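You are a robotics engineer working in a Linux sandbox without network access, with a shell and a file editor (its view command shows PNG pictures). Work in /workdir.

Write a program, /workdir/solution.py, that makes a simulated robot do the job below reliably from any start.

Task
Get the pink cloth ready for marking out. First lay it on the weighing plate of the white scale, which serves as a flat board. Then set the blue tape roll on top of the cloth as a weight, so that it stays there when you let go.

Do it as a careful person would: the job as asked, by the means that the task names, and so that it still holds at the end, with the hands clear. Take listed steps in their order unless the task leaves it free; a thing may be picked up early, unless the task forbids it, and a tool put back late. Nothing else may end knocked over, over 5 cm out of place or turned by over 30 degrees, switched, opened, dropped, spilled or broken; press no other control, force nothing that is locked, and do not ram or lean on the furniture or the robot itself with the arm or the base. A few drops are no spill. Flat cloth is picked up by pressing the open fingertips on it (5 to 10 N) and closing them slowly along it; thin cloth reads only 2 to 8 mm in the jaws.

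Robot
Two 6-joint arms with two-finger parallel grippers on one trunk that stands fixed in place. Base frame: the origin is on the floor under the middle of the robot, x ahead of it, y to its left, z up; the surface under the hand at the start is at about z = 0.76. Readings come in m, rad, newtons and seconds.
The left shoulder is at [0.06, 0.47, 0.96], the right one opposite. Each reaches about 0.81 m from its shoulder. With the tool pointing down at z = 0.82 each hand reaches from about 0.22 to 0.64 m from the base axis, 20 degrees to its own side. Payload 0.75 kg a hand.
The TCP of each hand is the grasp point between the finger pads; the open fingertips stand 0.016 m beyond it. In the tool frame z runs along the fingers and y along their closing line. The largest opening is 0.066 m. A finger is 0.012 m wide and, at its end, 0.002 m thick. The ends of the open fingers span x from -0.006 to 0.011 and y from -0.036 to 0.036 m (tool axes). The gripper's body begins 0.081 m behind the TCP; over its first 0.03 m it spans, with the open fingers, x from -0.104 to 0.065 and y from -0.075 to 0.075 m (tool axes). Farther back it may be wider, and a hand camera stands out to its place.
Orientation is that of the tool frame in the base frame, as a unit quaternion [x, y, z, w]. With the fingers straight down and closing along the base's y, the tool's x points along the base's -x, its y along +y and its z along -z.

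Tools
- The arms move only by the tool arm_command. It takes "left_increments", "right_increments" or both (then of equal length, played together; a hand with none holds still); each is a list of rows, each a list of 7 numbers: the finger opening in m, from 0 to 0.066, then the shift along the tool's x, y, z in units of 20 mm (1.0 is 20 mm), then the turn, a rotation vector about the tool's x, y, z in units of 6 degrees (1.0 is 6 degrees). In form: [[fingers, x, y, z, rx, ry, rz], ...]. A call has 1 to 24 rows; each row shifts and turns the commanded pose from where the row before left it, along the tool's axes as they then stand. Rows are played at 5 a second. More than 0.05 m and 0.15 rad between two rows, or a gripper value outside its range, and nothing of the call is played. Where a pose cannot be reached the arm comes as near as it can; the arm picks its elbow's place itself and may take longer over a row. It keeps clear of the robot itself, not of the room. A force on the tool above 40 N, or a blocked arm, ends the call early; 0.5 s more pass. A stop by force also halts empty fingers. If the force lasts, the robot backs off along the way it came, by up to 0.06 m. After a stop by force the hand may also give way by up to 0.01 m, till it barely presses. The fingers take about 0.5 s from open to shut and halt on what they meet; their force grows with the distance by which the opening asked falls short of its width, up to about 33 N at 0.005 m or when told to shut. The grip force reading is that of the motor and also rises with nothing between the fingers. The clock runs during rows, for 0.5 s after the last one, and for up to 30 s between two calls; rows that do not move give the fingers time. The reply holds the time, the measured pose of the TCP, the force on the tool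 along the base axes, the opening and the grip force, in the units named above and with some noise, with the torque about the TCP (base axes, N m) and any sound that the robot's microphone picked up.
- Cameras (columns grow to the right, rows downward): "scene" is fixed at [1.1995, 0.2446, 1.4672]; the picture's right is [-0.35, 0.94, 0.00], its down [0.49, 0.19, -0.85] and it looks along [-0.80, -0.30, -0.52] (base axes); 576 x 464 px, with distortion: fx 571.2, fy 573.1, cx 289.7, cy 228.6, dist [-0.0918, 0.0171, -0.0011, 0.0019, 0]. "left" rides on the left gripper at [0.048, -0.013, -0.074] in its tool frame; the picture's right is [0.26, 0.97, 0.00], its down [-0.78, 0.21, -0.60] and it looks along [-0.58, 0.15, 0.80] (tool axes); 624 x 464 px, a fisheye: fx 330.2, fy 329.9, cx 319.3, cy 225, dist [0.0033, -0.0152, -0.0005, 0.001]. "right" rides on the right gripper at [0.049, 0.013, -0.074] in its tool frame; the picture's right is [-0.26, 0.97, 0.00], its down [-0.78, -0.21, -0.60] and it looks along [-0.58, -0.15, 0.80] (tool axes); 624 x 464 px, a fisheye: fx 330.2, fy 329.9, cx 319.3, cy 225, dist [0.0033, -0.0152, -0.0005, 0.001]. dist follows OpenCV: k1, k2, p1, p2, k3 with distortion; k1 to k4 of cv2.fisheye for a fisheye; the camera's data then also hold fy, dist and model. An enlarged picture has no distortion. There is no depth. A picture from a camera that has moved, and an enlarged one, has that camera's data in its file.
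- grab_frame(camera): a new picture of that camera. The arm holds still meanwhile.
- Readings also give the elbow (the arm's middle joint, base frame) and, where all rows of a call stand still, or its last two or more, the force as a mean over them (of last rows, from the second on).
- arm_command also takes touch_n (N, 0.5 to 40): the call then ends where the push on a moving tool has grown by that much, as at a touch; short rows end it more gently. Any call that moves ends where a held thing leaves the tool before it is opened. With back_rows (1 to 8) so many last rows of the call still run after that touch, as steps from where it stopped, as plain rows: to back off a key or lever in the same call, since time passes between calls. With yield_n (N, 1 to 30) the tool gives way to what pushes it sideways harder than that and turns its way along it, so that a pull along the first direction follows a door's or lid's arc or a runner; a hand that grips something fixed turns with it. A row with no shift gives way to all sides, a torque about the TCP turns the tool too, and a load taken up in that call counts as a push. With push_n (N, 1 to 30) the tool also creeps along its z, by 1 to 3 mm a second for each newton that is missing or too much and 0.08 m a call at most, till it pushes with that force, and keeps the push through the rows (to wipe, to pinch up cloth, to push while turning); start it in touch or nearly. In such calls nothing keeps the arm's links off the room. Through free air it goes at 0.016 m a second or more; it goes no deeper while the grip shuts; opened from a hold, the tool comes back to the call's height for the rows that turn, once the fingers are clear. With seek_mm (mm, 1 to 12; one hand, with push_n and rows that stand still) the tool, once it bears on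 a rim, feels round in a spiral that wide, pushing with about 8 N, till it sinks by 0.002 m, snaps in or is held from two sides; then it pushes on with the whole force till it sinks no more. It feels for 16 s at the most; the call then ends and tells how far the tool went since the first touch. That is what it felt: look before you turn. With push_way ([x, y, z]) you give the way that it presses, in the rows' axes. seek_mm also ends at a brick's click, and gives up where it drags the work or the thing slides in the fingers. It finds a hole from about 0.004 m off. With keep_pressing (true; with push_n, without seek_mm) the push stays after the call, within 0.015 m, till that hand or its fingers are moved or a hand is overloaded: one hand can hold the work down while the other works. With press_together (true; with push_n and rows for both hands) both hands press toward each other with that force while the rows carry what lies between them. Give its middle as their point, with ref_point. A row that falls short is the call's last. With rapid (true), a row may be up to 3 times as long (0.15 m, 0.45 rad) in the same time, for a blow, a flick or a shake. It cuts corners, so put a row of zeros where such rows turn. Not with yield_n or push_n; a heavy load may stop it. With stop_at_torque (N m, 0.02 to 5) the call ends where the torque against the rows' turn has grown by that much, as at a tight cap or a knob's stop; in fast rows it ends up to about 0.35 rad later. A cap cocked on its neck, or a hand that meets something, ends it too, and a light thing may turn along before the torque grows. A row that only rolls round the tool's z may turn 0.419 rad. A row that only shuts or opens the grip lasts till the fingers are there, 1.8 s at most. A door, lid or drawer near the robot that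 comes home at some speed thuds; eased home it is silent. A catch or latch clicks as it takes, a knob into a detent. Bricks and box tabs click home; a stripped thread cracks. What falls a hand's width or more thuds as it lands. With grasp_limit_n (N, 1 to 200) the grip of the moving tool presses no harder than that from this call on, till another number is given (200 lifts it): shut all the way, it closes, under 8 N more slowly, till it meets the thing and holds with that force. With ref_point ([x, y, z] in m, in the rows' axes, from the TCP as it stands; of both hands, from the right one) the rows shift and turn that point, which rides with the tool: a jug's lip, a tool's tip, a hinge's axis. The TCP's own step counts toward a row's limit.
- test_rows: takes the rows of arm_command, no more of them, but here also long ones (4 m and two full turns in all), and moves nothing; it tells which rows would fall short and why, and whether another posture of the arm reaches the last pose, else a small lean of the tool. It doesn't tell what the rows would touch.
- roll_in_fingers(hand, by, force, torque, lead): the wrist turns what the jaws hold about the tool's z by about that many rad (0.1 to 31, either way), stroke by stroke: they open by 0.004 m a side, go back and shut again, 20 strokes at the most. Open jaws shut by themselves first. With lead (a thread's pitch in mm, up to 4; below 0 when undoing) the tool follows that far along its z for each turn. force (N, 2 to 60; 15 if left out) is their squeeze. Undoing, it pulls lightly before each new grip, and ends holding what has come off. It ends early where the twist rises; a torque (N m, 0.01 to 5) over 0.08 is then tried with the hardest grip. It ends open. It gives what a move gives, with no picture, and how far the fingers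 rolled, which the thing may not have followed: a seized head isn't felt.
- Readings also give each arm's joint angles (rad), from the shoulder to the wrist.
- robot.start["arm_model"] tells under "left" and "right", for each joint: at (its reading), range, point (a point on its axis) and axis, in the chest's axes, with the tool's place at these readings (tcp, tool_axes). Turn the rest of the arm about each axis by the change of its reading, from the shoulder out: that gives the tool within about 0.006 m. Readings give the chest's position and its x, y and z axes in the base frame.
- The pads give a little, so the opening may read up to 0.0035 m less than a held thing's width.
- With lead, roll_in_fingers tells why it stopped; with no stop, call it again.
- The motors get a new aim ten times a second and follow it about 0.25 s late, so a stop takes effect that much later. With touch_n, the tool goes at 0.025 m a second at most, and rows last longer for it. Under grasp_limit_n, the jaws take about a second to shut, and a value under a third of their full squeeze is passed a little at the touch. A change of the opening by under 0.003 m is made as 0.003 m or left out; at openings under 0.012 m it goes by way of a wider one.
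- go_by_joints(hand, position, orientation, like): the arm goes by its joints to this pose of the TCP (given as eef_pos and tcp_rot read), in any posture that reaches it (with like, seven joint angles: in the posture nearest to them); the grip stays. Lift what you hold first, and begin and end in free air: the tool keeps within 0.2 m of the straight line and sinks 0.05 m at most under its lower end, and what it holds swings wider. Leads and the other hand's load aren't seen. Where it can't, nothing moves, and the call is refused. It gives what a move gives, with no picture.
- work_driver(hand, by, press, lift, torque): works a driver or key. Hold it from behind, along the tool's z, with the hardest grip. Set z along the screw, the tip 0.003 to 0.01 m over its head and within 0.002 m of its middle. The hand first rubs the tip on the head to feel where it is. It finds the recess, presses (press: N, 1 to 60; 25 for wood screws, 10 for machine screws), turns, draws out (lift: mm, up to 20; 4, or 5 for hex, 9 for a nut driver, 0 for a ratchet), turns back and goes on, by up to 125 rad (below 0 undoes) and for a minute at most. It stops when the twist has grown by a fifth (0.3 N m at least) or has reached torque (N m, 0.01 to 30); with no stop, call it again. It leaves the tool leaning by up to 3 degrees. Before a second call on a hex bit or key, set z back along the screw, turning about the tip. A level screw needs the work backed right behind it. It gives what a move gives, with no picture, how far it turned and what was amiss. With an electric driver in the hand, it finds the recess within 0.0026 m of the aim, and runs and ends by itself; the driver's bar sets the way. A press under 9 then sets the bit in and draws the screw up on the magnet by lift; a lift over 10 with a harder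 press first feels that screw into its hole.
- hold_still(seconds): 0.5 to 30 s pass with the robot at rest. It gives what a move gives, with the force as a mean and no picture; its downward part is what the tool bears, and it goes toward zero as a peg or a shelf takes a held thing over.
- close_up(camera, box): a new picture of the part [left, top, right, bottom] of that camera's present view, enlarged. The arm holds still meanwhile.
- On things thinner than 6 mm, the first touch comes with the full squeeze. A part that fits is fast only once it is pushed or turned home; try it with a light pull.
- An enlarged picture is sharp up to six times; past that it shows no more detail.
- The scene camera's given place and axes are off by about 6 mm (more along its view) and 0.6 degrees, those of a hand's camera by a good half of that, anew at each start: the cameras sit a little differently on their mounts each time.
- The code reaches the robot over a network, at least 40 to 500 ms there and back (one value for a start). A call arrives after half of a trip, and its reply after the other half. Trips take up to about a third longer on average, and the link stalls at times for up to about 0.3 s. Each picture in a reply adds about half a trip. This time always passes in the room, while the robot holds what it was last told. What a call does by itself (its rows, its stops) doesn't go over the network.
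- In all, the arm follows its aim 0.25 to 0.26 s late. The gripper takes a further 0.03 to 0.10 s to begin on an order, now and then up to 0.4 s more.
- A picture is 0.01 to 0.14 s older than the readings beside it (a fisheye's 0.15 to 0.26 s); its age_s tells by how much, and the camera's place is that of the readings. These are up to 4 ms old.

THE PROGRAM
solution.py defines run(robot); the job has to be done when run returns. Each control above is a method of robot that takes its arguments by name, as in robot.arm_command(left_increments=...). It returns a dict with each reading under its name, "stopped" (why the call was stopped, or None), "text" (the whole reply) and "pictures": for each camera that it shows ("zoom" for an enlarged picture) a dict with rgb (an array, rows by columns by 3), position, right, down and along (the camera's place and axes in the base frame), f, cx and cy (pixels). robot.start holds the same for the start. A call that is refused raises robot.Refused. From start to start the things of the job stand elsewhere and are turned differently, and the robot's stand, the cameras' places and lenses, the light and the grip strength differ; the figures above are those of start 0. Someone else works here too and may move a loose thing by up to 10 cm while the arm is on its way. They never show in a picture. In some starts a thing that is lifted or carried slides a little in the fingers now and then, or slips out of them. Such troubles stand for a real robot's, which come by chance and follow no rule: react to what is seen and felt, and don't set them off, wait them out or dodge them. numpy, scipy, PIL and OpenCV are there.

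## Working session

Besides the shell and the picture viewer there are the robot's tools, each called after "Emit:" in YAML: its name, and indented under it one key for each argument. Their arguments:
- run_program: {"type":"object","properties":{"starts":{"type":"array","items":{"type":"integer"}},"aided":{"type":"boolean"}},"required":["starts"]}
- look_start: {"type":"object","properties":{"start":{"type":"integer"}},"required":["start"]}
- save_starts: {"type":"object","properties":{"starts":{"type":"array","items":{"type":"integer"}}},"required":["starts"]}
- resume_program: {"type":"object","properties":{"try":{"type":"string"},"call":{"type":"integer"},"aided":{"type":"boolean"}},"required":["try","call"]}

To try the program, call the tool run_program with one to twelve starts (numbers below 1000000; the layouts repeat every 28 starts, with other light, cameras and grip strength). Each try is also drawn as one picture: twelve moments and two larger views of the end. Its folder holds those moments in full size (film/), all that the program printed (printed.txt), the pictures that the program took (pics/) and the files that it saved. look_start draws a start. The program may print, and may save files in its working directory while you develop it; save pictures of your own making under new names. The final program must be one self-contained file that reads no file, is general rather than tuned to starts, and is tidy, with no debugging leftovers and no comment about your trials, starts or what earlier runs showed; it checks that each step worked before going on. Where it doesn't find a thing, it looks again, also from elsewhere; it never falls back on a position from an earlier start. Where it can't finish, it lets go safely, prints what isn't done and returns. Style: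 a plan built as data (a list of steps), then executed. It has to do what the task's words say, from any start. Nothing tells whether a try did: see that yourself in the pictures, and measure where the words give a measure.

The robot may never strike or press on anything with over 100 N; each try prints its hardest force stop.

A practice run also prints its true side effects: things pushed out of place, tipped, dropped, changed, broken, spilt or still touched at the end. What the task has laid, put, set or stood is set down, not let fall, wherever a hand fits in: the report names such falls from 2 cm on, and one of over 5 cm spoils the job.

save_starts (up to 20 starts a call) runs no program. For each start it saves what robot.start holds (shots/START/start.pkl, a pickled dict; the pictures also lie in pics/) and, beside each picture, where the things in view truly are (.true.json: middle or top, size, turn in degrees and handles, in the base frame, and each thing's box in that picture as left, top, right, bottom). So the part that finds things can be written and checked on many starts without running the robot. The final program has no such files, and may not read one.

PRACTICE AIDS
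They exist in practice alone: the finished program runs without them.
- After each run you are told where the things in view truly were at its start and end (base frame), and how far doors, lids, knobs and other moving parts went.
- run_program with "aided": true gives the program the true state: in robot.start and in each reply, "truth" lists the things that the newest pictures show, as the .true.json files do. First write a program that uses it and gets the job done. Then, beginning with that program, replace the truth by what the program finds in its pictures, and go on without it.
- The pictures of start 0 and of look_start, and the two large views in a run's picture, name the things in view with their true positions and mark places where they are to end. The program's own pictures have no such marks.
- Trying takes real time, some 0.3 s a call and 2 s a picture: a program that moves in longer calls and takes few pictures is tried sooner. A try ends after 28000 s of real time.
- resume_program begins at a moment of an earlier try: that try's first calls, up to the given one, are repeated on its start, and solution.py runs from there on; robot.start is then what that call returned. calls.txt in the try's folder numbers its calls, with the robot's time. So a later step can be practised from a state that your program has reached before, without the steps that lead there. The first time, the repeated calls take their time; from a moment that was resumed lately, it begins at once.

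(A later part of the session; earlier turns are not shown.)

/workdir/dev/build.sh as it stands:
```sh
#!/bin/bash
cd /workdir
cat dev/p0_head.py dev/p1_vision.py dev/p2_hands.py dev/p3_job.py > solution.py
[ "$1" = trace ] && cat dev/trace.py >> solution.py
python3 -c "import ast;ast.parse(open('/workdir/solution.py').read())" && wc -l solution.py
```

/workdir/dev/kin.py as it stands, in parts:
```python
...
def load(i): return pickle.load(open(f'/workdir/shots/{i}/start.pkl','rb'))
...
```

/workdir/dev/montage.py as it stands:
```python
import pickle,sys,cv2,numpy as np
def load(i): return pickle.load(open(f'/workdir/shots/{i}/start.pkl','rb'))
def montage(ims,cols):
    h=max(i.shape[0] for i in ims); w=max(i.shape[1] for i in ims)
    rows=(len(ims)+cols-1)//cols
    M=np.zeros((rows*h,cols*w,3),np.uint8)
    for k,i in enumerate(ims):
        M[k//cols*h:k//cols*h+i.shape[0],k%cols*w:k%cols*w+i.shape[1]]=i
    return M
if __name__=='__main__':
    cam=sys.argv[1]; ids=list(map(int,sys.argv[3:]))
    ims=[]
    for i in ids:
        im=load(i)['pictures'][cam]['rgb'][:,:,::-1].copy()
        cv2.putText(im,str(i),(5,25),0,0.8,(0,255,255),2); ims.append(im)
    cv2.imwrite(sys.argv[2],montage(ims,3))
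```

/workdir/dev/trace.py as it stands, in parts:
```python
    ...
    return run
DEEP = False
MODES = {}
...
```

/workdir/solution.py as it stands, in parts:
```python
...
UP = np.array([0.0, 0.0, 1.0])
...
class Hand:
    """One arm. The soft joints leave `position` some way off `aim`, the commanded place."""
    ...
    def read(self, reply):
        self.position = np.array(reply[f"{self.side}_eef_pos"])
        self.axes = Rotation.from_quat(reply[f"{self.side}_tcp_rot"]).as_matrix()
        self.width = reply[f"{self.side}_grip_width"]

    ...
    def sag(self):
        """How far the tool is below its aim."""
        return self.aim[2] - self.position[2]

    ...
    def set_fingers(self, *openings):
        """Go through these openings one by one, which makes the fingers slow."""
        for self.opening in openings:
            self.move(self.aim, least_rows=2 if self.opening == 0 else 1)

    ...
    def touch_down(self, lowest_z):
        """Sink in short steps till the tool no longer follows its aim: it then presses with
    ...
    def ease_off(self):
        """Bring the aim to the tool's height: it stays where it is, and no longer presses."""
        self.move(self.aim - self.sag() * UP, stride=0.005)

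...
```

View /workdir/runs/017_start201/film.png

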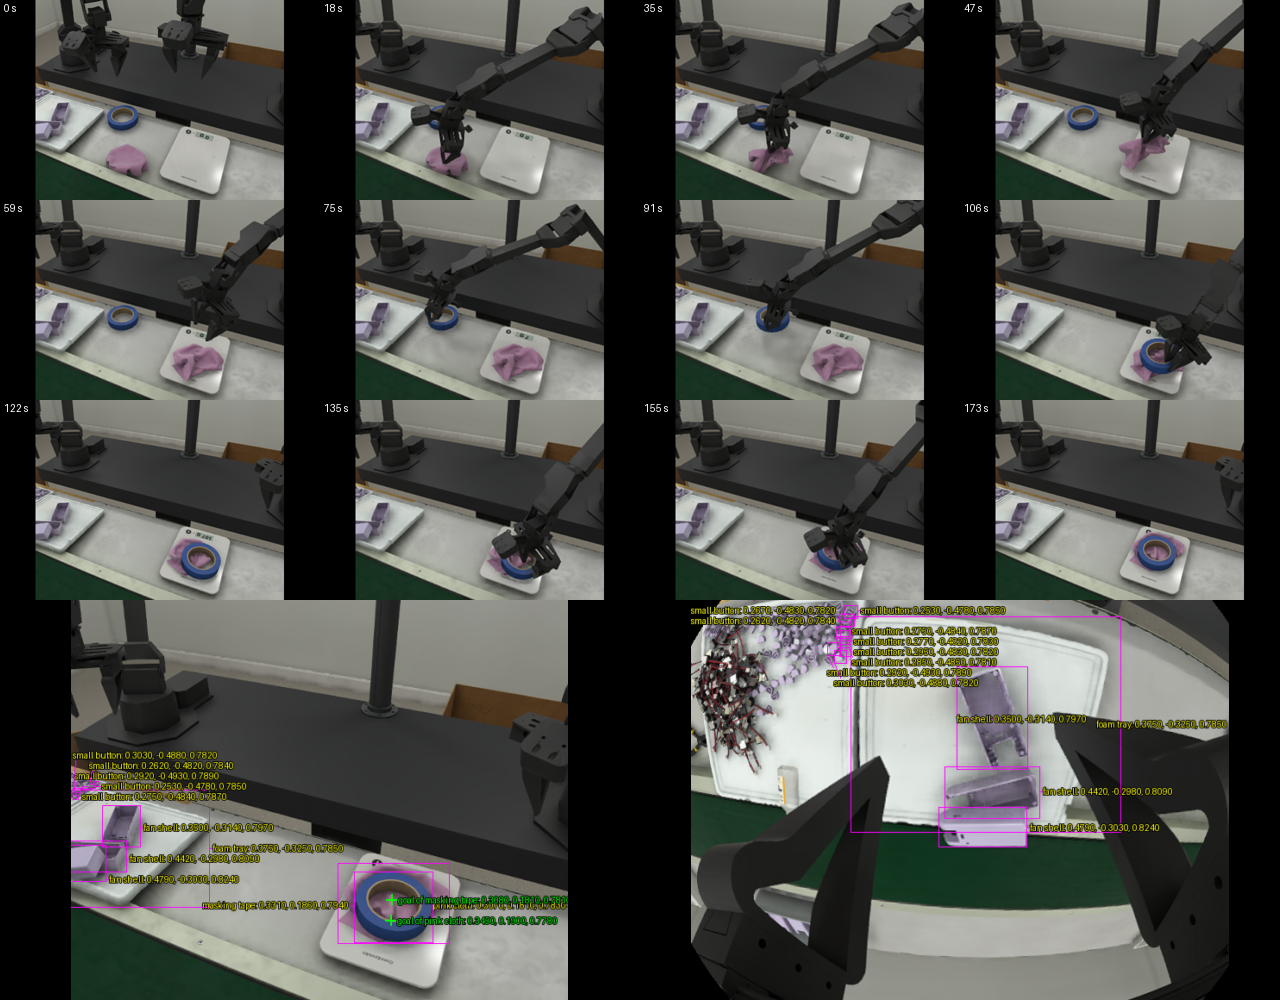

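View /workdir/runs/017_start202/film.png

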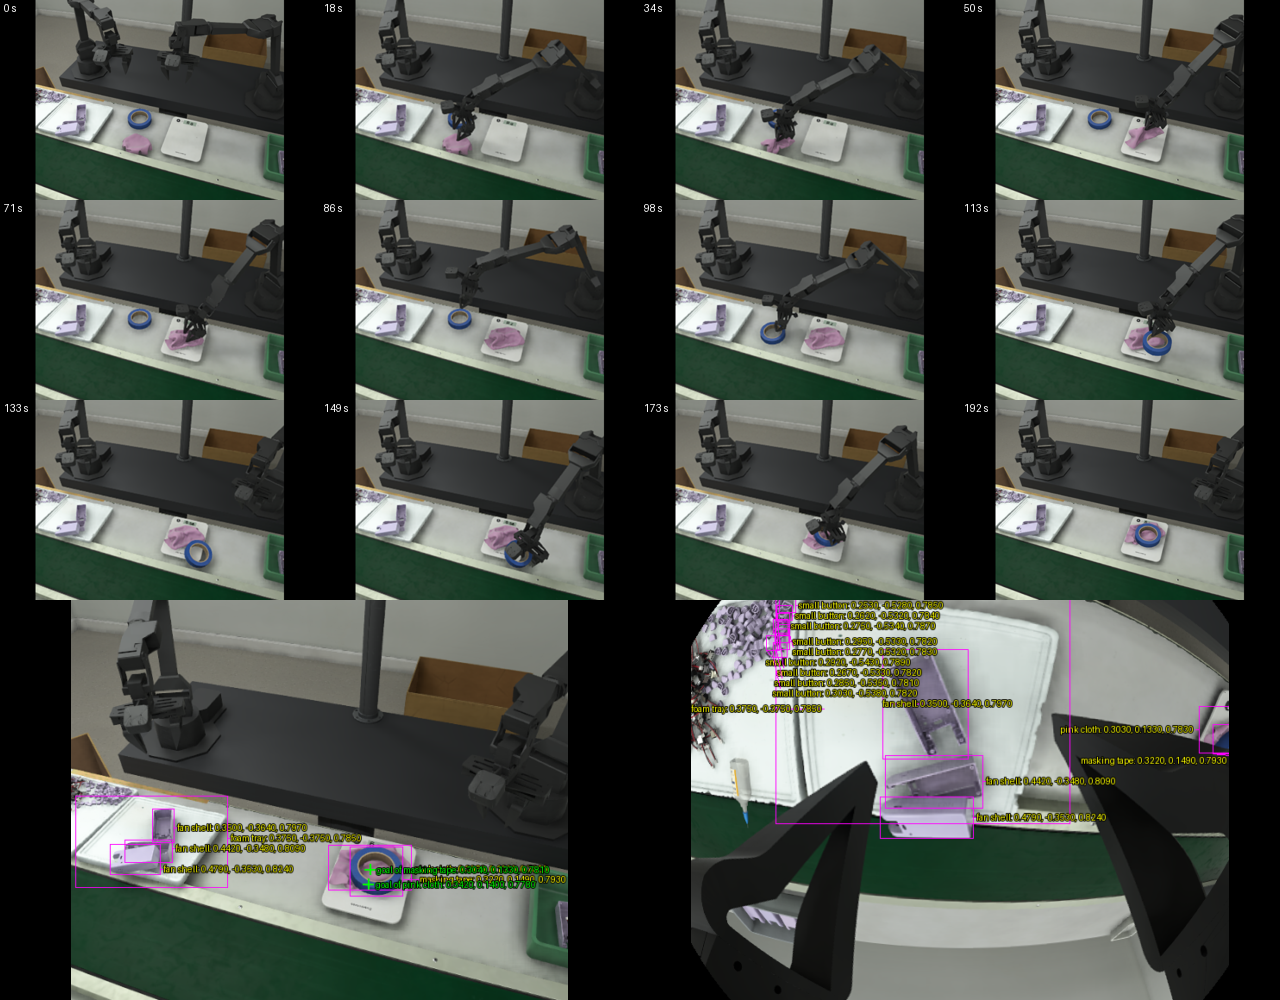

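```bash
cd /workdir && ls runs/017_start201 runs/017_start201/film runs/017_start201/pics
```

```text
runs/017_start201:
calls.txt
film
film.png
pics
printed.txt
solution.py

runs/017_start201/film:
00_0s.png
01_18s.png
02_35s.png
03_47s.png
04_59s.png
05_75s.png
06_91s.png
07_106s.png
08_122s.png
09_135s.png
10_155s.png
11_173s.png

runs/017_start201/pics:
000_left.json
000_left.png
000_right.json
000_right.png
000_scene.json
000_scene.png
003_scene.json
003_scene.png
006_left.json
006_left.png
011_left.json
011_left.png
044_scene.json
044_scene.png
056_scene.json
056_scene.png
059_left.json
059_left.png
064_left.json
064_left.png
094_scene.json
094_scene.png
117_scene.json
117_scene.png
120_left.json
120_left.png
125_left.json
125_left.png
143_scene.json
143_scene.png
163_scene.json
163_scene.png
166_left.json
166_left.png
```

```bash
cd /workdir && sed -i 's/^DEEP = False/DEEP = True/' dev/trace.py && dev/build.sh trace && cat dev/summ.py dev/show.py
```

```text
1096 solution.py
import sys,re,glob
for d in sys.argv[1:]:
    L=open(d+'/trace.txt').read().split('\n'); print('==',d)
    fm=0
    for l in L:
        m=re.search(r'F=\[(.*?)\]',l)
        if m:
            f=sum(float(x)**2 for x in m.group(1).split(','))**.5
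            if f>fm: fm=f; where=l.split()[0]
        if l.startswith('>>> Set') or l.startswith('>>> Not') or l.startswith('>>> The'): print('  ',l[:170])
        if l.startswith('GRIP'): print('  ',re.sub(r' +',' ',l)[:75])
        if l.startswith('  est'): est=re.sub(r' +',' ',l); n=1
        if l.startswith('  TRUE'):
            l=re.sub(r' +',' ',l)
            if abs(float(re.search(r'plate \[ ?(\S+) (\S+)',l).group(2)))<60: print('    ',est,'|',l[:l.index('corners')])
    print('   maxF %.0f in %s'%(fm,where))
import sys,pickle,cv2,numpy as np; sys.path.insert(0,'/workdir/dev')
from montage import montage
# usage: show.py cols scale run:idx,idx ...
ims=[]; sc=float(sys.argv[2])
for a in sys.argv[3:]:
    d,sel=a.split(':'); L=pickle.load(open(f'/workdir/runs/{d}/log.pkl','rb'))
    idx=[int(i) for i in sel.split(',')] if sel[0].isdigit() else [i for i,l in enumerate(L) if l[0]==sel][:4]
    for i in idx:
        tag,cam,p,T,tcp=L[i][:5]; im=cv2.resize(p['rgb'][:,:,::-1],None,fx=sc,fy=sc,interpolation=cv2.INTER_AREA)
        cv2.putText(im,f'{d} {i} {tag} {cam}',(5,18),0,0.5,(0,255,255),1); ims.append(im)
cv2.imwrite('/workdir/viz/a.png',montage(ims,int(sys.argv[1])))
```

Emit:
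run_program:
  starts: [201,202,204,206]
  aided: true

```text
start 201: the program ran to its end; ended at 152 s after 124 calls; force stops 0; side effects: none; picture: runs/018_start201/film.png
truly, at the start (base frame, m): pink cloth middle [0.431, -0.001, 0.778], its own corners [[0.426, 0.005, 0.761], [0.451, -0.019, 0.761], [0.444, 0.005, 0.761], [0.415, 0.012, 0.761]], 31% lying open; kitchen scale pan top [0.345, 0.19, 0.778], turned -90.0 degrees; masking tape middle [0.257, -0.111, 0.772], turned -8.0 degrees; kitchen scale tare button middle [0.241, 0.135, 0.779], slid to -0.0 (shut 0.0, open 0.002); kitchen scale middle [0.327, 0.19, 0.769], turned -90.0 degrees; fan shell middle [0.442, -0.298, 0.809], turned -67.0 degrees; fan shell middle [0.479, -0.303, 0.824], turned -71.0 degrees; fan shell middle [0.35, -0.314, 0.797], turned 31.0 degrees; foam tray middle [0.375, -0.325, 0.785], turned -88.0 degrees
truly, at the end (base frame, m): pink cloth middle [0.33, 0.184, 0.784], its own corners [[0.337, 0.21, 0.78], [0.414, 0.131, 0.788], [0.296, 0.16, 0.779], [0.287, 0.216, 0.781]], 29% lying open; kitchen scale pan top [0.345, 0.19, 0.778], turned -90.0 degrees; masking tape middle [0.356, 0.201, 0.793], turned 1.0 degrees; fan shell middle [0.35, -0.314, 0.797], turned 31.0 degrees; foam tray middle [0.375, -0.325, 0.785], turned -88.0 degrees; small button middle [0.275, -0.484, 0.787], turned 100.0 degrees; small button middle [0.292, -0.493, 0.789], turned -38.0 degrees; small button middle [0.295, -0.483, 0.782], turned 15.0 degrees; fan shell middle [0.442, -0.298, 0.809], turned -67.0 degrees; small button middle [0.277, -0.482, 0.783], turned 53.0 degrees; small button middle [0.253, -0.478, 0.785], turned -121.0 degrees; small button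 middle [0.262, -0.482, 0.784], turned -106.0 degrees; small button middle [0.285, -0.485, 0.781], turned -62.0 degrees; small button middle [0.267, -0.483, 0.782], turned 1.0 degrees; small button middle [0.303, -0.488, 0.782], turned 32.0 degrees; fan shell middle [0.479, -0.303, 0.824], turned -71.0 degrees
truly, parts that move: kitchen scale tare button slides from 0 (shut) to 2 (open) mm: -0 at the start, -0 to -0 on the way, -0 at the end; socket lead turns from 0 (shut) to 105 (open) degrees: -80 at the start, -80 to -80 on the way, -80 at the end; socket lead turns from 0 (shut) to 105 (open) degrees: -80 at the start, -80 to -80 on the way, -80 at the end
Working so that the cloth lies on the weighing plate.
Working so that the tape roll rests on the cloth.
Setback: a finger met something before it was astride the roll
Working so that the tape roll rests on the cloth.
Done: the cloth lies on the plate with the tape roll on it.

start 202: the program ran to its end; ended at 131 s after 104 calls; force stops 0; side effects: none; picture: runs/018_start202/film.png
truly, at the start (base frame, m): pink cloth middle [0.431, -0.051, 0.778], its own corners [[0.426, -0.045, 0.761], [0.451, -0.069, 0.761], [0.444, -0.045, 0.761], [0.415, -0.038, 0.761]], 31% lying open; kitchen scale pan top [0.342, 0.14, 0.778], turned -90.0 degrees; masking tape middle [0.277, -0.095, 0.772], turned 39.0 degrees; kitchen scale tare button middle [0.238, 0.085, 0.779], slid to -0.0 (shut 0.0, open 0.002); kitchen scale middle [0.324, 0.14, 0.769], turned -90.0 degrees; fan shell middle [0.35, -0.364, 0.797], turned 31.0 degrees; fan shell middle [0.442, -0.348, 0.809], turned -67.0 degrees; fan shell middle [0.479, -0.353, 0.824], turned -71.0 degrees; foam tray middle [0.375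, -0.375, 0.785], turned -88.0 degrees
truly, at the end (base frame, m): pink cloth middle [0.323, 0.128, 0.784], its own corners [[0.326, 0.138, 0.781], [0.345, 0.039, 0.778], [0.313, 0.131, 0.779], [0.324, 0.154, 0.779]], 42% lying open; kitchen scale pan top [0.342, 0.14, 0.778], turned -90.0 degrees; masking tape middle [0.336, 0.145, 0.794], turned 66.0 degrees; fan shell middle [0.35, -0.364, 0.797], turned 31.0 degrees; foam tray middle [0.375, -0.375, 0.785], turned -88.0 degrees; fan shell middle [0.442, -0.348, 0.809], turned -67.0 degrees; fan shell middle [0.479, -0.353, 0.824], turned -71.0 degrees; small button middle [0.275, -0.534, 0.787], turned 100.0 degrees; small button middle [0.253, -0.528, 0.785], turned -121.0 degrees; small button middle [0.295, -0.533, 0.782], turned 15.0 degrees; small button middle [0.277, -0.532, 0.783], turned 53.0 degrees; small button middle [0.262, -0.532, 0.784], turned -106.0 degrees; small button middle [0.292, -0.543, 0.789], turned -38.0 degrees; small button middle [0.285, -0.535, 0.781], turned -62.0 degrees; small button middle [0.267, -0.533, 0.782], turned 1.0 degrees; small button middle [0.303, -0.538, 0.782], turned 32.0 degrees
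truly, parts that move: kitchen scale tare button slides from 0 (shut) to 2 (open) mm: -0 at the start, -0 to -0 on the way, -0 at the end; socket lead turns from 0 (shut) to 105 (open) degrees: -80 at the start, -80 to -80 on the way, -80 at the end; socket lead turns from 0 (shut) to 105 (open) degrees: -80 at the start, -80 to -80 on the way, -80 at the end
Working so that the cloth lies on the weighing plate.
Working so that the tape roll rests on the cloth.
Done: the cloth lies on the plate with the tape roll on it.

start 204: the program ran to its end; ended at 154 s after 108 calls; force stops 0; side effects: none; picture: runs/018_start204/film.png
truly, at the start (base frame, m): pink cloth middle [0.431, -0.151, 0.778], its own corners [[0.426, -0.145, 0.761], [0.451, -0.169, 0.761], [0.444, -0.145, 0.761], [0.415, -0.138, 0.761]], 31% lying open; kitchen scale pan top [0.368, 0.054, 0.778], turned -90.0 degrees; masking tape middle [0.282, -0.232, 0.772], turned -13.0 degrees; fan shell middle [0.479, -0.453, 0.824], turned -71.0 degrees; kitchen scale tare button middle [0.264, -0.001, 0.779], slid to -0.0 (shut 0.0, open 0.002); fan shell middle [0.442, -0.448, 0.809], turned -67.0 degrees; fan shell middle [0.35, -0.464, 0.797], turned 31.0 degrees; kitchen scale middle [0.35, 0.054, 0.769], turned -90.0 degrees; foam tray middle [0.375, -0.475, 0.785], turned -88.0 degrees; small button middle [0.295, -0.633, 0.782], turned 15.0 degrees; small button middle [0.275, -0.634, 0.787], turned 100.0 degrees; small button middle [0.277, -0.632, 0.783], turned 53.0 degrees; small button middle [0.253, -0.628, 0.785], turned -121.0 degrees; small button middle [0.303, -0.638, 0.782], turned 32.0 degrees; small button middle [0.285, -0.635, 0.781], turned -62.0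 degrees; small button middle [0.292, -0.643, 0.789], turned -38.0 degrees
truly, at the end (base frame, m): pink cloth middle [0.365, 0.041, 0.782], its own corners [[0.369, 0.041, 0.783], [0.36, 0.039, 0.79], [0.368, 0.046, 0.788], [0.363, 0.048, 0.779]], 38% lying open; kitchen scale pan top [0.368, 0.054, 0.778], turned -90.0 degrees; masking tape middle [0.36, 0.029, 0.794], turned -46.0 degrees; fan shell middle [0.35, -0.464, 0.797], turned 31.0 degrees; socket lead middle [0.338, 0.456, 0.783], turned to -80.0 degrees (shut 0.0, open 105.0); wired fan shell middle [0.34, 0.46, 0.777], turned 4.0 degrees; fan shell middle [0.442, -0.448, 0.809], turned -67.0 degrees; foam tray middle [0.375, -0.475, 0.785], turned -88.0 degrees; passed tote middle [0.335, 0.49, 0.79], turned -92.0 degrees; fan shell middle [0.479, -0.453, 0.824], turned -71.0 degrees; socket lead middle [0.338, 0.534, 0.783], turned to -80.0 degrees (shut 0.0, open 105.0); wired fan shell middle [0.34, 0.535, 0.777], turned -2.0 degrees; small button middle [0.253, -0.628, 0.785], turned -121.0 degrees; small button middle [0.275, -0.634, 0.787], turned 100.0 degrees; small button middle [0.295, -0.633, 0.782], turned 15.0 degrees; small button middle [0.277, -0.632, 0.783], turned 53.0 degrees
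truly, parts that move: kitchen scale tare button slides from 0 (shut) to 2 (open) mm: -0 at the start, -0 to -0 on the way, -0 at the end; socket lead turns from 0 (shut) to 105 (open) degrees: -80 at the start, -80 to -80 on the way, -80 at the end; socket lead turns from 0 (shut) to 105 (open) degrees: -80 at the start, -80 to -80 on the way, -80 at the end; socket lead turns from 0 (shut) to 105 (open) degrees: -80 at the start, -80 to -80 on the way, -80 at the end
Working so that the cloth lies on the weighing plate.
Working so that the tape roll rests on the cloth.
Done: the cloth lies on the plate with the tape roll on it.

start 206: the program ran to its end; ended at 134 s after 104 calls; force stops 0; side effects: none; picture: runs/018_start206/film.png
truly, at the start (base frame, m): pink cloth middle [0.431, -0.051, 0.778], its own corners [[0.426, -0.045, 0.761], [0.451, -0.069, 0.761], [0.444, -0.045, 0.761], [0.415, -0.038, 0.761]], 31% lying open; kitchen scale pan top [0.329, 0.14, 0.778], turned -90.0 degrees; masking tape middle [0.286, -0.103, 0.772], turned -23.0 degrees; kitchen scale middle [0.311, 0.14, 0.769], turned -90.0 degrees; kitchen scale tare button middle [0.225, 0.085, 0.779], slid to -0.0 (shut 0.0, open 0.002); fan shell middle [0.35, -0.364, 0.797], turned 31.0 degrees; fan shell middle [0.442, -0.348, 0.809], turned -67.0 degrees; fan shell middle [0.479, -0.353, 0.824], turned -71.0 degrees; foam tray middle [0.375, -0.375, 0.785], turned -88.0 degrees; socket lead middle [0.338, 0.556, 0.783], turned to -80.0 degrees (shut 0.0, open 105.0)
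truly, at the end (base frame, m): pink cloth middle [0.292, 0.138, 0.784], its own corners [[0.297, 0.148, 0.78], [0.308, 0.035, 0.782], [0.299, 0.136, 0.78], [0.272, 0.171, 0.779]], 41% lying open; kitchen scale pan top [0.329, 0.14, 0.778], turned -90.0 degrees; masking tape middle [0.318, 0.15, 0.793], turned -1.0 degrees; fan shell middle [0.35, -0.364, 0.797], turned 31.0 degrees; foam tray middle [0.375, -0.375, 0.785], turned -88.0 degrees; fan shell middle [0.442, -0.348, 0.809], turned -67.0 degrees; fan shell middle [0.479, -0.353, 0.824], turned -71.0 degrees; small button middle [0.275, -0.534, 0.787], turned 100.0 degrees; small button middle [0.295, -0.533, 0.782], turned 15.0 degrees; small button middle [0.277, -0.532, 0.783], turned 53.0 degrees; small button middle [0.253, -0.528, 0.785], turned -121.0 degrees; small button middle [0.292, -0.543, 0.789], turned -38.0 degrees; small button middle [0.262, -0.532, 0.784], turned -106.0 degrees; small button middle [0.285, -0.535, 0.781], turned -62.0 degrees; small button middle [0.267, -0.533, 0.782], turned 1.0 degrees; small button middle [0.303, -0.538, 0.782], turned 32.0 degrees
truly, parts that move: kitchen scale tare button slides from 0 (shut) to 2 (open) mm: -0 at the start, -0 to -0 on the way, -0 at the end; socket lead turns from 0 (shut) to 105 (open) degrees: -80 at the start, -80 to -80 on the way, -80 at the end; socket lead turns from 0 (shut) to 105 (open) degrees: -80 at the start, -80 to -80 on the way, -80 at the end; socket lead turns from 0 (shut) to 105 (open) degrees: -80 at the start, -80 to -80 on the way, -80 at the end
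Working so that the cloth lies on the weighing plate.
Working so that the tape roll rests on the cloth.
Done: the cloth lies on the plate with the tape roll on it.
```

```bash
cd /workdir && python3 dev/summ.py runs/018_*; grep -h HELD runs/018_*/trace.txt; sed -n '/GRIP/,$p' runs/018_start206/trace.txt | awk '/set_down_roll|carry|HELD|SURVEY|TRUE|see/' | tail -42 | cut -c1-200
```

```text
== runs/018_start201
   GRIP left [ 18. -52. -44.] 0 1.0 cloth [1.5 2. ] s=0.95
      est cloth-plate [4. 1.] roll-cloth [ -95. -304.] |  TRUE cloth-plate [ 1. 0. 11.] open 0.31 roll-cloth [ -89. -301. -17.] tilt 0 
   GRIP left [ 28. -87. -44.] -0.047 2.5 roll [ 4. -5.3] s=0.95 z=0.785 sl=[-0
   >>> Setback: a finger met something before it was astride the roll
      est cloth-plate [5. 0.] roll-cloth [ -36. -306.] |  TRUE cloth-plate [ 1. 0. 11.] open 0.31 roll-cloth [ -31. -303. -17.] tilt 0 
   GRIP left [ 26. -46. -44.] -0.047 2.0 roll [13.9 1.2] s=0.94 z=0.785 sl=[-0
      est cloth-plate [-6. -1.] roll-cloth [17. 13.] |  TRUE cloth-plate [-15. -6. 6.] open 0.29 roll-cloth [26. 17. 9.] tilt 3 
   maxF 34 in draw_cloth_free
== runs/018_start202
   GRIP left [ 26. -55. -66.] 0 2.1 cloth [-1.6 9.3] s=0.92
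      est cloth-plate [-1. -3.] roll-cloth [ -63. -234.] |  TRUE cloth-plate [-5. 0. 11.] open 0.4 roll-cloth [ -60. -235. -17.] tilt 0 
   GRIP left [ 22. -77. -50.] -0.047 1.5 roll [ 9.9 10.1] s=0.85 z=0.785 sl=[-
      est cloth-plate [-15. -6.] roll-cloth [10. 12.] |  TRUE cloth-plate [-19. -12. 6.] open 0.42 roll-cloth [13. 17. 10.] tilt 3 
   maxF 34 in draw_cloth_free
== runs/018_start204
   GRIP right [22. 41. 60.] 0 1.4 cloth [5.2 5.2] s=0.98
      est cloth-plate [ -6. -10.] roll-cloth [ -80. -275.] |  TRUE cloth-plate [ -3. -16. 10.] open 0.37 roll-cloth [ -83. -270. -16.] tilt 0 
   GRIP right [14. 63. 28.] 0.047 0.8 roll [0.8 1.3] s=0.81 z=0.785 sl=[ 0. -0
      est cloth-plate [-9. -4.] roll-cloth [ 0. -21.] |  TRUE cloth-plate [ -3. -13. 4.] open 0.38 roll-cloth [ -5. -12. 12.] tilt 1 
   maxF 33 in draw_cloth_free
== runs/018_start206
   GRIP left [ 28. -55. -76.] 0 2.4 cloth [-3. -4.2] s=0.92
      est cloth-plate [-6. 3.] roll-cloth [ -36. -248.] |  TRUE cloth-plate [-8. 6. 11.] open 0.46 roll-cloth [ -35. -249. -17.] tilt 0 
   GRIP left [ 24. -73. -52.] -0.047 1.8 roll [ 2.1 -3.2] s=0.88 z=0.785 sl=[-
      est cloth-plate [-30. 3.] roll-cloth [20. 7.] |  TRUE cloth-plate [-37. -2. 6.] open 0.41 roll-cloth [26. 12. 9.] tilt 3 
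   maxF 34 in draw_cloth_free
HELD pinch_cloth [3. 3.] 0.772 None None
HELD draw_cloth_free [4. 3.] 0.789 None None
HELD carry [-1. -5.] 0.817 None None
HELD grip_roll [-9.  1.] 0.772 [0.76, 0.785] 0
HELD carry [-5.  4.] 0.851 [0.837, 0.865] 1
HELD pinch_cloth [-2. -8.] 0.772 None None
HELD draw_cloth_free [ 1. -9.] 0.794 None None
HELD carry [ 2. -7.] 0.826 None None
HELD grip_roll [-8. -7.] 0.773 [0.76, 0.786] 0
HELD carry [-6. -6.] 0.854 [0.84, 0.867] 1
HELD pinch_cloth [ -4. -11.] 0.773 None None
HELD draw_cloth_free [ -4. -13.] 0.799 None None
HELD carry [ -1. -14.] 0.826 None None
HELD grip_roll [-1. -9.] 0.773 [0.76, 0.785] 0
HELD carry [  0. -12.] 0.849 [0.832, 0.866] 3
HELD pinch_cloth [3. 8.] 0.772 None None
HELD draw_cloth_free [ 5. 10.] 0.787 None None
HELD carry [5. 5.] 0.822 None None
HELD grip_roll [-0.  6.] 0.772 [0.76, 0.785] 0
HELD carry [-3.  5.] 0.85 [0.837, 0.863] 1
    see left scale [ 4.5 -2.4] s=1.54 [-0.  0.  0.] [ 0.1 -1.2 -0. ]
    see left cloth [-4.8 -5.2] s=1.00 [-7.  2.  1.] [ 0.2 -0.8 -2.7]
SURVEY scale [-7.1 -2.1] s=1.54 | cloth [-4.8 -5.2] s=1.00 | roll [-6.  -3.8] s=0.98 z=0.786 sl=[-0.4 -0. ]
  TRUE cloth-plate [-8.  6. 11.] open 0.46 roll-cloth [ -35. -249.  -17.] tilt 0 corners [[67.0, -34.0, 10.0], [6.0, 89.0, 13.0], [-64.0, 32.0, 13.0], [-33.0, -69.0, 7.0]]
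    see left roll [ 2.1 -3.2] s=0.88 z=0.785 sl=[-0. -0.] [-0. -0.  0.] [ 0.7 -1.   0. ]
HELD grip_roll [-0.  6.] 0.772 [0.76, 0.785] 0
  carry          t=96.6 l p=[ 0.3314 -0.0832  0.7932] lag=[ -0.4   7.5 -28.8] F=[3.2, -5.4, -10.1] w=0.0173 
  carry          t=98.0 l p=[ 0.332  -0.0841  0.8252] lag=[  0.2   6.6 -29.7] F=[0.5, -2.4, -11.0] w=0.0173 
  carry          t=99.2 l p=[ 0.3445 -0.0507  0.8321] lag=[ -0.    4.3 -23.7] F=[11.7, -21.3, -7.1] w=0.0173 
  carry          t=100.5 l p=[ 0.3524 -0.0146  0.8289] lag=[ -1.2   3.3 -20.9] F=[11.3, -18.2, -6.9] w=0.0173 
  carry          t=101.7 l p=[0.3607 0.0215 0.8382] lag=[ -0.9   2.2 -17.7] F=[11.6, -15.6, -6.7] w=0.0173 
  carry          t=103.0 l p=[0.3591 0.0581 0.8629] lag=[ -1.1   0.4 -16.9] F=[11.1, -14.7, -5.5] w=0.0173 
  carry          t=104.2 l p=[0.358  0.0958 0.8655] lag=[ -0.7  -0.3 -13.5] F=[10.4, -13.4, -6.1] w=0.0173 
  carry          t=105.4 l p=[0.3577 0.1345 0.8635] lag=[  0.6   0.1 -12.1] F=[10.5, -12.6, -5.5] w=0.0173 
  carry          t=106.5 l p=[0.3554 0.1721 0.8626] lag=[  0.1  -0.5 -11.6] F=[9.6, -10.3, -6.2] w=0.0173 
HELD carry [-3.  5.] 0.85 [0.837, 0.863] 1
    see scene scale [-23.    2.1] s=1.44 [ 0.  0. -0.] [-0. -0. -0.]
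  set_down_roll  t=108.4 l p=[0.356  0.1738 0.8528] lag=[ 3.1 -1.9  4.7] F=[0.7, -1.8, 6.5] w=0.0173 
  set_down_roll  t=110.0 l p=[0.3534 0.1766 0.8338] lag=[ 3.7 -1.   5.4] F=[1.5, -0.8, 7.0] w=0.0173 
  set_down_roll  t=110.8 l p=[0.3532 0.1768 0.8301] lag=[ 3.5 -0.8  5.7] F=[2.3, -1.2, 5.6] w=0.0173 
  set_down_roll  t=111.5 l p=[0.3534 0.1764 0.8261] lag=[ 3.7 -1.2  5.7] F=[0.1, -1.5, 5.9] w=0.0173 
  set_down_roll  t=112.3 l p=[0.3537 0.176  0.8219] lag=[ 4.  -1.6  5.5] F=[1.5, -1.5, 6.5] w=0.0173 
  set_down_roll  t=113.1 l p=[0.3539 0.176  0.8179] lag=[ 4.2 -1.6  5.5] F=[1.3, -1.1, 5.6] w=0.0173 
  set_down_roll  t=113.8 l p=[0.3538 0.1756 0.8139] lag=[ 4.1 -2.   5.5] F=[1.6, -1.0, 6.5] w=0.0173 
  set_down_roll  t=114.6 l p=[0.354  0.1751 0.8104] lag=[ 4.3 -2.5  6. ] F=[1.1, 0.1, 6.0] w=0.0173 
  set_down_roll  t=115.4 l p=[0.3546 0.1742 0.8084] lag=[ 4.9 -3.4  8. ] F=[1.2, 0.4, 8.7] w=0.0173 
  set_down_roll  t=116.2 l p=[0.3553 0.1734 0.8062] lag=[ 5.6 -4.2  9.8] F=[2.1, -1.6, 9.7] w=0.0173 
  set_down_roll  t=116.9 l p=[0.3568 0.1729 0.804 ] lag=[ 7.1 -4.7 11.6] F=[0.2, 2.3, 11.7] w=0.0173 
  set_down_roll  t=117.7 l p=[0.3587 0.1724 0.8035] lag=[ 9.  -5.2 15.1] F=[-2.5, 3.8, 15.1] w=0.0173 
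  set_down_roll  t=119.1 l p=[0.3546 0.1765 0.8025] lag=[ 4.9 -1.1 -1. ] F=[6.4, -4.7, -3.2] w=0.0167 
  set_down_roll  t=120.9 l p=[0.3557 0.1779 0.8023] lag=[ 6.   0.3 -1.2] F=[0.7, 1.0, -0.9] w=0.0279 
  set_down_roll  t=121.9 l p=[0.3555 0.1766 0.8029] lag=[ 5.8 -1.  -0.6] F=[4.2, -4.1, 1.7] w=0.0398 
  set_down_roll  t=124.8 l p=[0.3494 0.1794 0.9082] lag=[ -0.3   1.8 -12.4] F=[1.7, -0.3, -10.2] w=0.0398 
  set_down_roll  t=125.8 l p=[0.3495 0.1795 0.9194] lag=[ -0.2   1.9 -13. ] F=[1.9, -1.3, -10.2] w=0.0398 
    see scene scale [-25.3   2.3] s=1.63 [-0. -0. -0.] [-0. -0.  0.]
    see scene cloth [  7.9 -19.3] s=1.00 [-0. -0. -0.] [-0. -0.  0.]
    see scene roll [-21.4   2.6] s=0.96 z=0.807 sl=[-4.5 -0.8] [0. 0. 0.] [0. 0. 0.]
    see left scale [ 3.7 -2.3] s=1.52 [-0.  0.  1.] [ 0.1 -1.  -0. ]
    see left cloth [-1.1  3.1] s=0.86 [-7.  2.  2.] [ 0.3 -0.6 -2.7]
    see left roll [-6.9 -1.6] s=0.97 z=0.805 sl=[-1.9 -2.2] [-7.  2.  2.] [ 0.3 -0.6 -2.7]
SURVEY scale [-7.9 -2. ] s=1.52 | cloth [-1.1  3.1] s=0.86 | roll [-6.9 -1.6] s=0.97 z=0.805 sl=[-1.9 -2.2]
  TRUE cloth-plate [-37.  -2.   6.] open 0.41 roll-cloth [26. 12.  9.] tilt 3 corners [[30.0, -46.0, 7.0], [-16.0, 73.0, 7.0], [-85.0, 44.0, 9.0], [-21.0, -105.0, 4.0]]
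```

```bash
cd /workdir && python3 - <<'E'
import pickle
for r in ('018_start206','018_start201'):
    L=pickle.load(open(f'runs/{r}/log.pkl','rb')); print(r,[(i,l[0],l[1]) for i,l in enumerate(L)])
E
cat dev/ev11.py; python3 dev/ev11.py 'runs/01[3-8]_*' | tail -20
```

```text
018_start206 [(0, 'survey', 'scene'), (1, 'survey', 'left'), (2, 'reach_for', 'left'), (3, 'pinch_cloth', 'scene'), (4, 'draw_cloth_free', 'scene'), (5, 'carry', 'scene'), (6, 'follow_scale', 'scene'), (7, 'survey', 'scene'), (8, 'survey', 'left'), (9, 'reach_for', 'left'), (10, 'grip_roll', 'scene'), (11, 'carry', 'scene'), (12, 'follow_scale', 'scene'), (13, 'survey', 'scene'), (14, 'survey', 'left')]
018_start201 [(0, 'survey', 'scene'), (1, 'survey', 'left'), (2, 'reach_for', 'left'), (3, 'pinch_cloth', 'scene'), (4, 'draw_cloth_free', 'scene'), (5, 'carry', 'scene'), (6, 'follow_scale', 'scene'), (7, 'survey', 'scene'), (8, 'survey', 'left'), (9, 'reach_for', 'left'), (10, 'survey', 'scene'), (11, 'survey', 'left'), (12, 'reach_for', 'left'), (13, 'grip_roll', 'scene'), (14, 'carry', 'scene'), (15, 'follow_scale', 'scene'), (16, 'survey', 'scene'), (17, 'survey', 'left')]
import re,glob,sys,numpy as np
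np.set_printoptions(precision=0,suppress=True,linewidth=200)
num=lambda s:np.array([float(x) for x in s.split()])
lay=[];rel=[];ring=[]
for d in sorted(sum([glob.glob(a) for a in sys.argv[1:]],[])):
    if d.endswith(('012_start42','011_start23','start9')): continue
    L=open(d+'/trace.txt').read().split('\n'); prev=None; g=None; nl=0; nr=0; laid=False
    for l in L:
        if l.startswith('GRIP'):
            g=(l.split()[1][0],num(re.search(r'\[(.*?)\]',l).group(1)),'cloth' if 'cloth' in l else 'roll',num(re.search(r'(?:cloth|roll) \[(.*?)\]',l).group(1))); laid=False
        if 'lay_cloth' in l or 'set_down_roll' in l: laid=True
        if l.startswith('SURVEY'): sv={k:num(v) for k,v in re.findall(r'(scale|cloth|roll) \[(.*?)\]',l)}
        if l.startswith('  est'): est=[num(x) for x in re.findall(r'\[(.*?)\]',l)]
        if l.startswith('  TRUE'):
            t=[num(x) for x in re.findall(r'\[([^\[\]]*?)\]',l)[:2]]
            if g and laid and g[2]=='cloth':
                nl+=1
                (lay if nl==1 else rel).append((d[5:],g,t[0][:2],est[0],psv))
            if g and laid and g[2]=='roll':
                nr+=1
                if nr==1: ring.append((d[5:],g,prev[0][:2],t[0][:2],t[1][:2],est,pest))
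            g=None; prev=t; psv=sv; pest=est
for h in 'lr':
    A=[x for x in lay if x[1][0]==h]
    for x in A: print(x[0][-8:],h,x[1][1],'pinch err',x[1][3],'true',x[2],'est-true',x[3]-x[2],'scale err',x[4]['scale'],'survey cloth err',x[4]['cloth'])
    print(h,'first lay mean',np.mean([x[2] for x in A],0),'sd',np.std([x[2] for x in A],0),'pinch err mean',np.mean([x[1][3] for x in A],0),'est-true',np.mean([x[3]-x[2] for x in A],0),np.std([x[3]-x[2] for x in A],0))
    A=[x for x in ring if x[1][0]==h]
    for n,f in (('ring-cloth0',lambda x:x[3]+x[4]-x[2]),('cloth shift',lambda x:x[3]-x[2]),('ring-cloth',lambda x:x[4]),('cloth-plate',lambda x:x[3]),('ring-plate',lambda x:x[3]+x[4]),('est-true cloth',lambda x:x[5][0]-x[3])):
        v=np.array([f(x) for x in A]); print('  ',h,len(A),n,v.mean(0),v.std(0),'max %.0f'%np.hypot(*v.T).max())Traceback (most recent call last):
  File "/workdir/dev/ev11.py", line 7, in <module>
    L=open(d+'/trace.txt').read().split('\n'); prev=None; g=None; nl=0; nr=0; laid=False
      ~~~~^^^^^^^^^^^^^^^^
FileNotFoundError: [Errno 2] No such file or directory: 'runs/017_start200/trace.txt'
```

```bash
cd /workdir && python3 dev/ev11.py 'runs/01[345]_*' 'runs/018_*' | grep -v "pinch err \[" ; python3 - <<'E'
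import pickle,cv2,numpy as np,sys
sys.path.insert(0,'dev')
from montage import montage
ims=[]
for r,idx in (('018_start206',(7,8,11,13,14)),('018_start201',(7,8,14,16,17))):
    L=pickle.load(open(f'runs/{r}/log.pkl','rb'))
    for i in idx:
        tag,cam,p,T,tcp=L[i][:5]; im=p['rgb'][:,:,::-1]
        b=T['kitchen scale']['box'] if 'box' in T['kitchen scale'] else None
        R=np.array([p['right'],p['down'],p['along']]); q=R@(np.array(T['kitchen scale pan']['top'])-p['position'])
        if cam=='scene': u,v=p['f']*q[:2]/q[2]+[p['cx'],p['cy']]; h=int(p['f']*0.15/q[2])
        else:
            a=np.arctan2(np.hypot(*q[:2]),q[2]); u,v=p['f']*a*q[:2]/np.hypot(*q[:2])+[p['cx'],p['cy']]; h=150
        c=cv2.getRectSubPix(np.ascontiguousarray(im),(2*h,2*h),(float(u),float(v))); ims.append(cv2.resize(c,(300,300),interpolation=cv2.INTER_CUBIC))
cv2.imwrite('viz/a.png',montage(ims,5))
E
```

```text
l first lay mean [-1. -6.] sd [6. 8.] pinch err mean [-1.  5.] est-true [ 5. -3.] [3. 3.]
   l 19 ring-cloth0 [5. 1.] [7. 6.] max 19
   l 19 cloth shift [-8.  3.] [ 7. 13.] max 54
   l 19 ring-cloth [13. -2.] [ 9. 14.] max 50
   l 19 cloth-plate [-12.   4.] [13. 16.] max 67
   l 19 ring-plate [1. 2.] [13.  9.] max 37
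   l 19 est-true cloth [-1.  5.] [8. 7.] max 21
r first lay mean [-2. -6.] sd [7. 6.] pinch err mean [-0. -2.] est-true [2. 1.] [3. 3.]
   r 7 ring-cloth0 [ 3. -4.] [6. 5.] max 20
   r 7 cloth shift [-3.  1.] [3. 3.] max 9
   r 7 ring-cloth [ 6. -5.] [7. 8.] max 21
   r 7 cloth-plate [-5. -8.] [6. 5.] max 16
   r 7 ring-plate [  0. -13.] [6. 8.] max 26
   r 7 est-true cloth [-3.  7.] [ 6. 10.] max 20
```

View /workdir/viz/a.png

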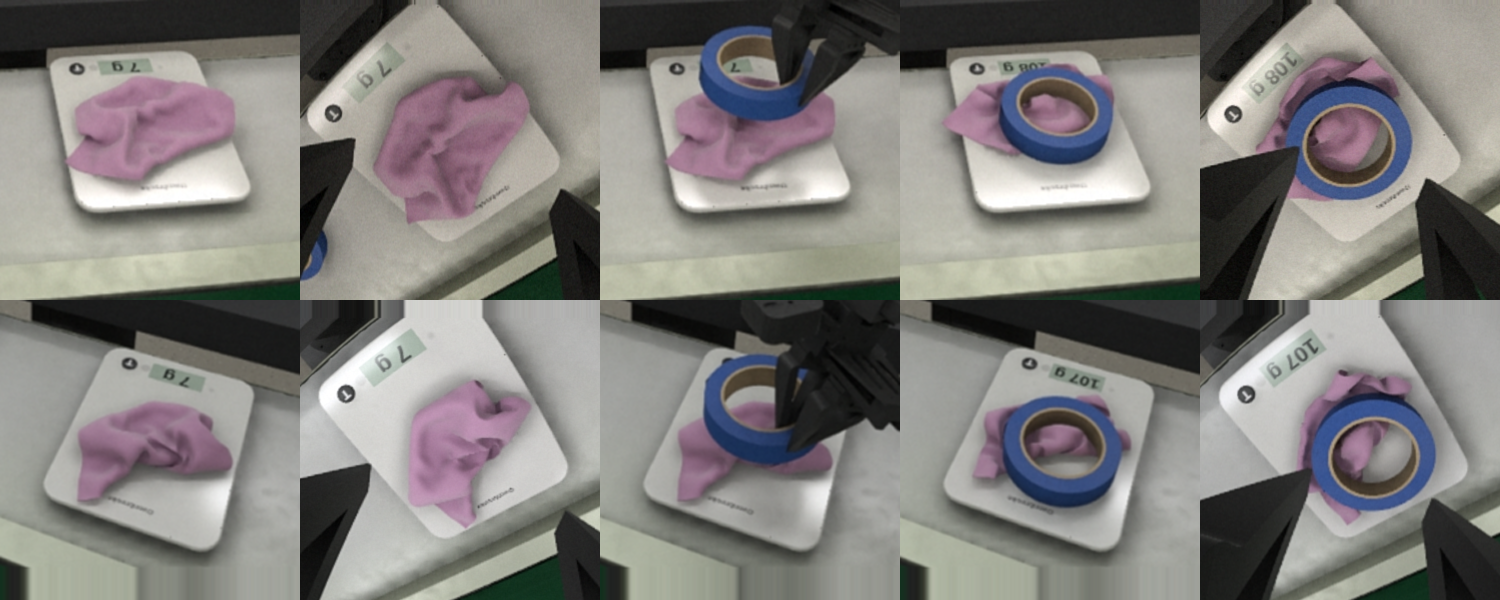

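```bash
cd /workdir && for r in 018_start206 018_start201 018_start202; do echo $r; grep -n "grab_frame" runs/$r/calls.txt | tail -5; grep -E "^GRIP|carry  " runs/$r/trace.txt | tail -1 | cut -c1-150; done; sed -n 88,96p runs/018_start206/calls.txt | cut -c1-200
```

```text
018_start206
70:70 95.0 s grab_frame
80:80 106.6 s grab_frame
81:81 106.7 s grab_frame
100:100 128.0 s grab_frame
103:103 131.6 s grab_frame
  carry          t=106.5 l p=[0.3554 0.1721 0.8626] lag=[  0.1  -0.5 -11.6] F=[9.6, -10.3, -6.2] w=0.0173 
018_start201
88:88 111.5 s grab_frame
99:99 124.4 s grab_frame
100:100 124.5 s grab_frame
120:120 145.6 s grab_frame
123:123 149.2 s grab_frame
  carry          t=124.3 l p=[0.3883 0.2292 0.8637] lag=[-1.2  0.6 -7.5] F=[12.6, -8.1, -5.9] w=0.0153 
018_start202
69:69 90.6 s grab_frame
79:79 102.5 s grab_frame
80:80 102.6 s grab_frame
100:100 124.6 s grab_frame
103:103 128.3 s grab_frame
  carry          t=102.4 l p=[0.3744 0.1749 0.8624] lag=[ -3.1  -2.5 -10.4] F=[12.2, -9.6, -6.1] w=0.0177 
88 113.8 s arm_command
89 114.6 s arm_command
90 115.4 s arm_command
91 116.2 s arm_command
92 116.9 s arm_command
93 117.7 s arm_command
94 119.1 s arm_command
95 120.9 s arm_command
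96 121.9 s arm_command
```

```bash
cd /workdir && cat > dev/mkexp.py <<'E'
import re,sys,numpy as np
num=lambda s:np.array([float(x) for x in s.split()])
D={}
for r in ('018_start206','018_start201','018_start202','018_start204'):
    L=[l for l in open(f'runs/{r}/trace.txt') if re.match(r'\s+(carry|set_down_roll) ',l)]
    k=max(i for i,l in enumerate(L) if 'carry' in l)
    rows=[]
    for l in L[k:]:
        m=re.search(r' (\w) p=\[(.*?)\] lag=\[(.*?)\]',l); rows.append((num(m.group(2))-num(m.group(3))/1000).round(4).tolist())
        if len(rows)==1: p0=num(m.group(2)).tolist(); side=m.group(1)
    D[r]=dict(side=side,p0=p0,aims=rows)
src=''.join(open(f'dev/{p}.py').read() for p in ('p0_head','p1_vision','p2_hands'))
src+=f'\nD={D!r}\n'+'''
def run(robot):
    import pickle
    np.set_printoptions(precision=1, suppress=True, linewidth=200)
    d=min(D.values(),key=lambda d:norm(np.array(robot.start[{'l':'left','r':'right'}[d['side']]+'_eef_pos'])-d['p0']))
    hand=Hand(robot,{'l':'left','r':'right'}[d['side']]); hand.aim=np.array(d['aims'][0]); hand.opening=0
    T={}; pics=[]; Z={}
    move0=Hand.move
    def look(tag):
        rep=robot.grab_frame(camera='scene'); tr=rep['truth']
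        for t in (tr['things'] if isinstance(tr,dict) else tr): T[t['name']]=t
        pics.append((tag,rep['pictures']['scene']['rgb']))
        c,k=np.array(T['pink cloth']['centre']),np.array(T['masking tape']['centre'])
        Z.setdefault('c',c*[1,1,0]+[0,0,0.778])
        print(f"{tag:8s} tcp",(hand.position-Z['c'])*1000,'sag %.0f'%(hand.sag()*1000),'w %.0f'%(hand.width*1000),'cloth',(c-Z['c'])*1000,'ring',(k-Z['c'])*1000,'tilt',T['masking tape']['tilt'])
    def move(s,*a,**k): move0(s,*a,**k); look('move')
    Hand.move=move
    look('start')
'''+open(sys.argv[1]).read()+'''
    pickle.dump(pics,open('pics.pkl','wb'))
'''
open('solution.py','w').write(src)
E
cat > dev/expA.txt <<'E'
    for a in d['aims'][1:3]: hand.move(np.array(a),stride=0.007)
    hand.touch_down(0.76); hand.ease_off(); hand.set_fingers(0.028,0.04)
    for _ in range(4): hand.move(hand.aim+0.015*UP,stride=0.01)
    robot.hold_still(seconds=3); look('rest')
E
python3 dev/mkexp.py dev/expA.txt
```

```text
(no output)
```

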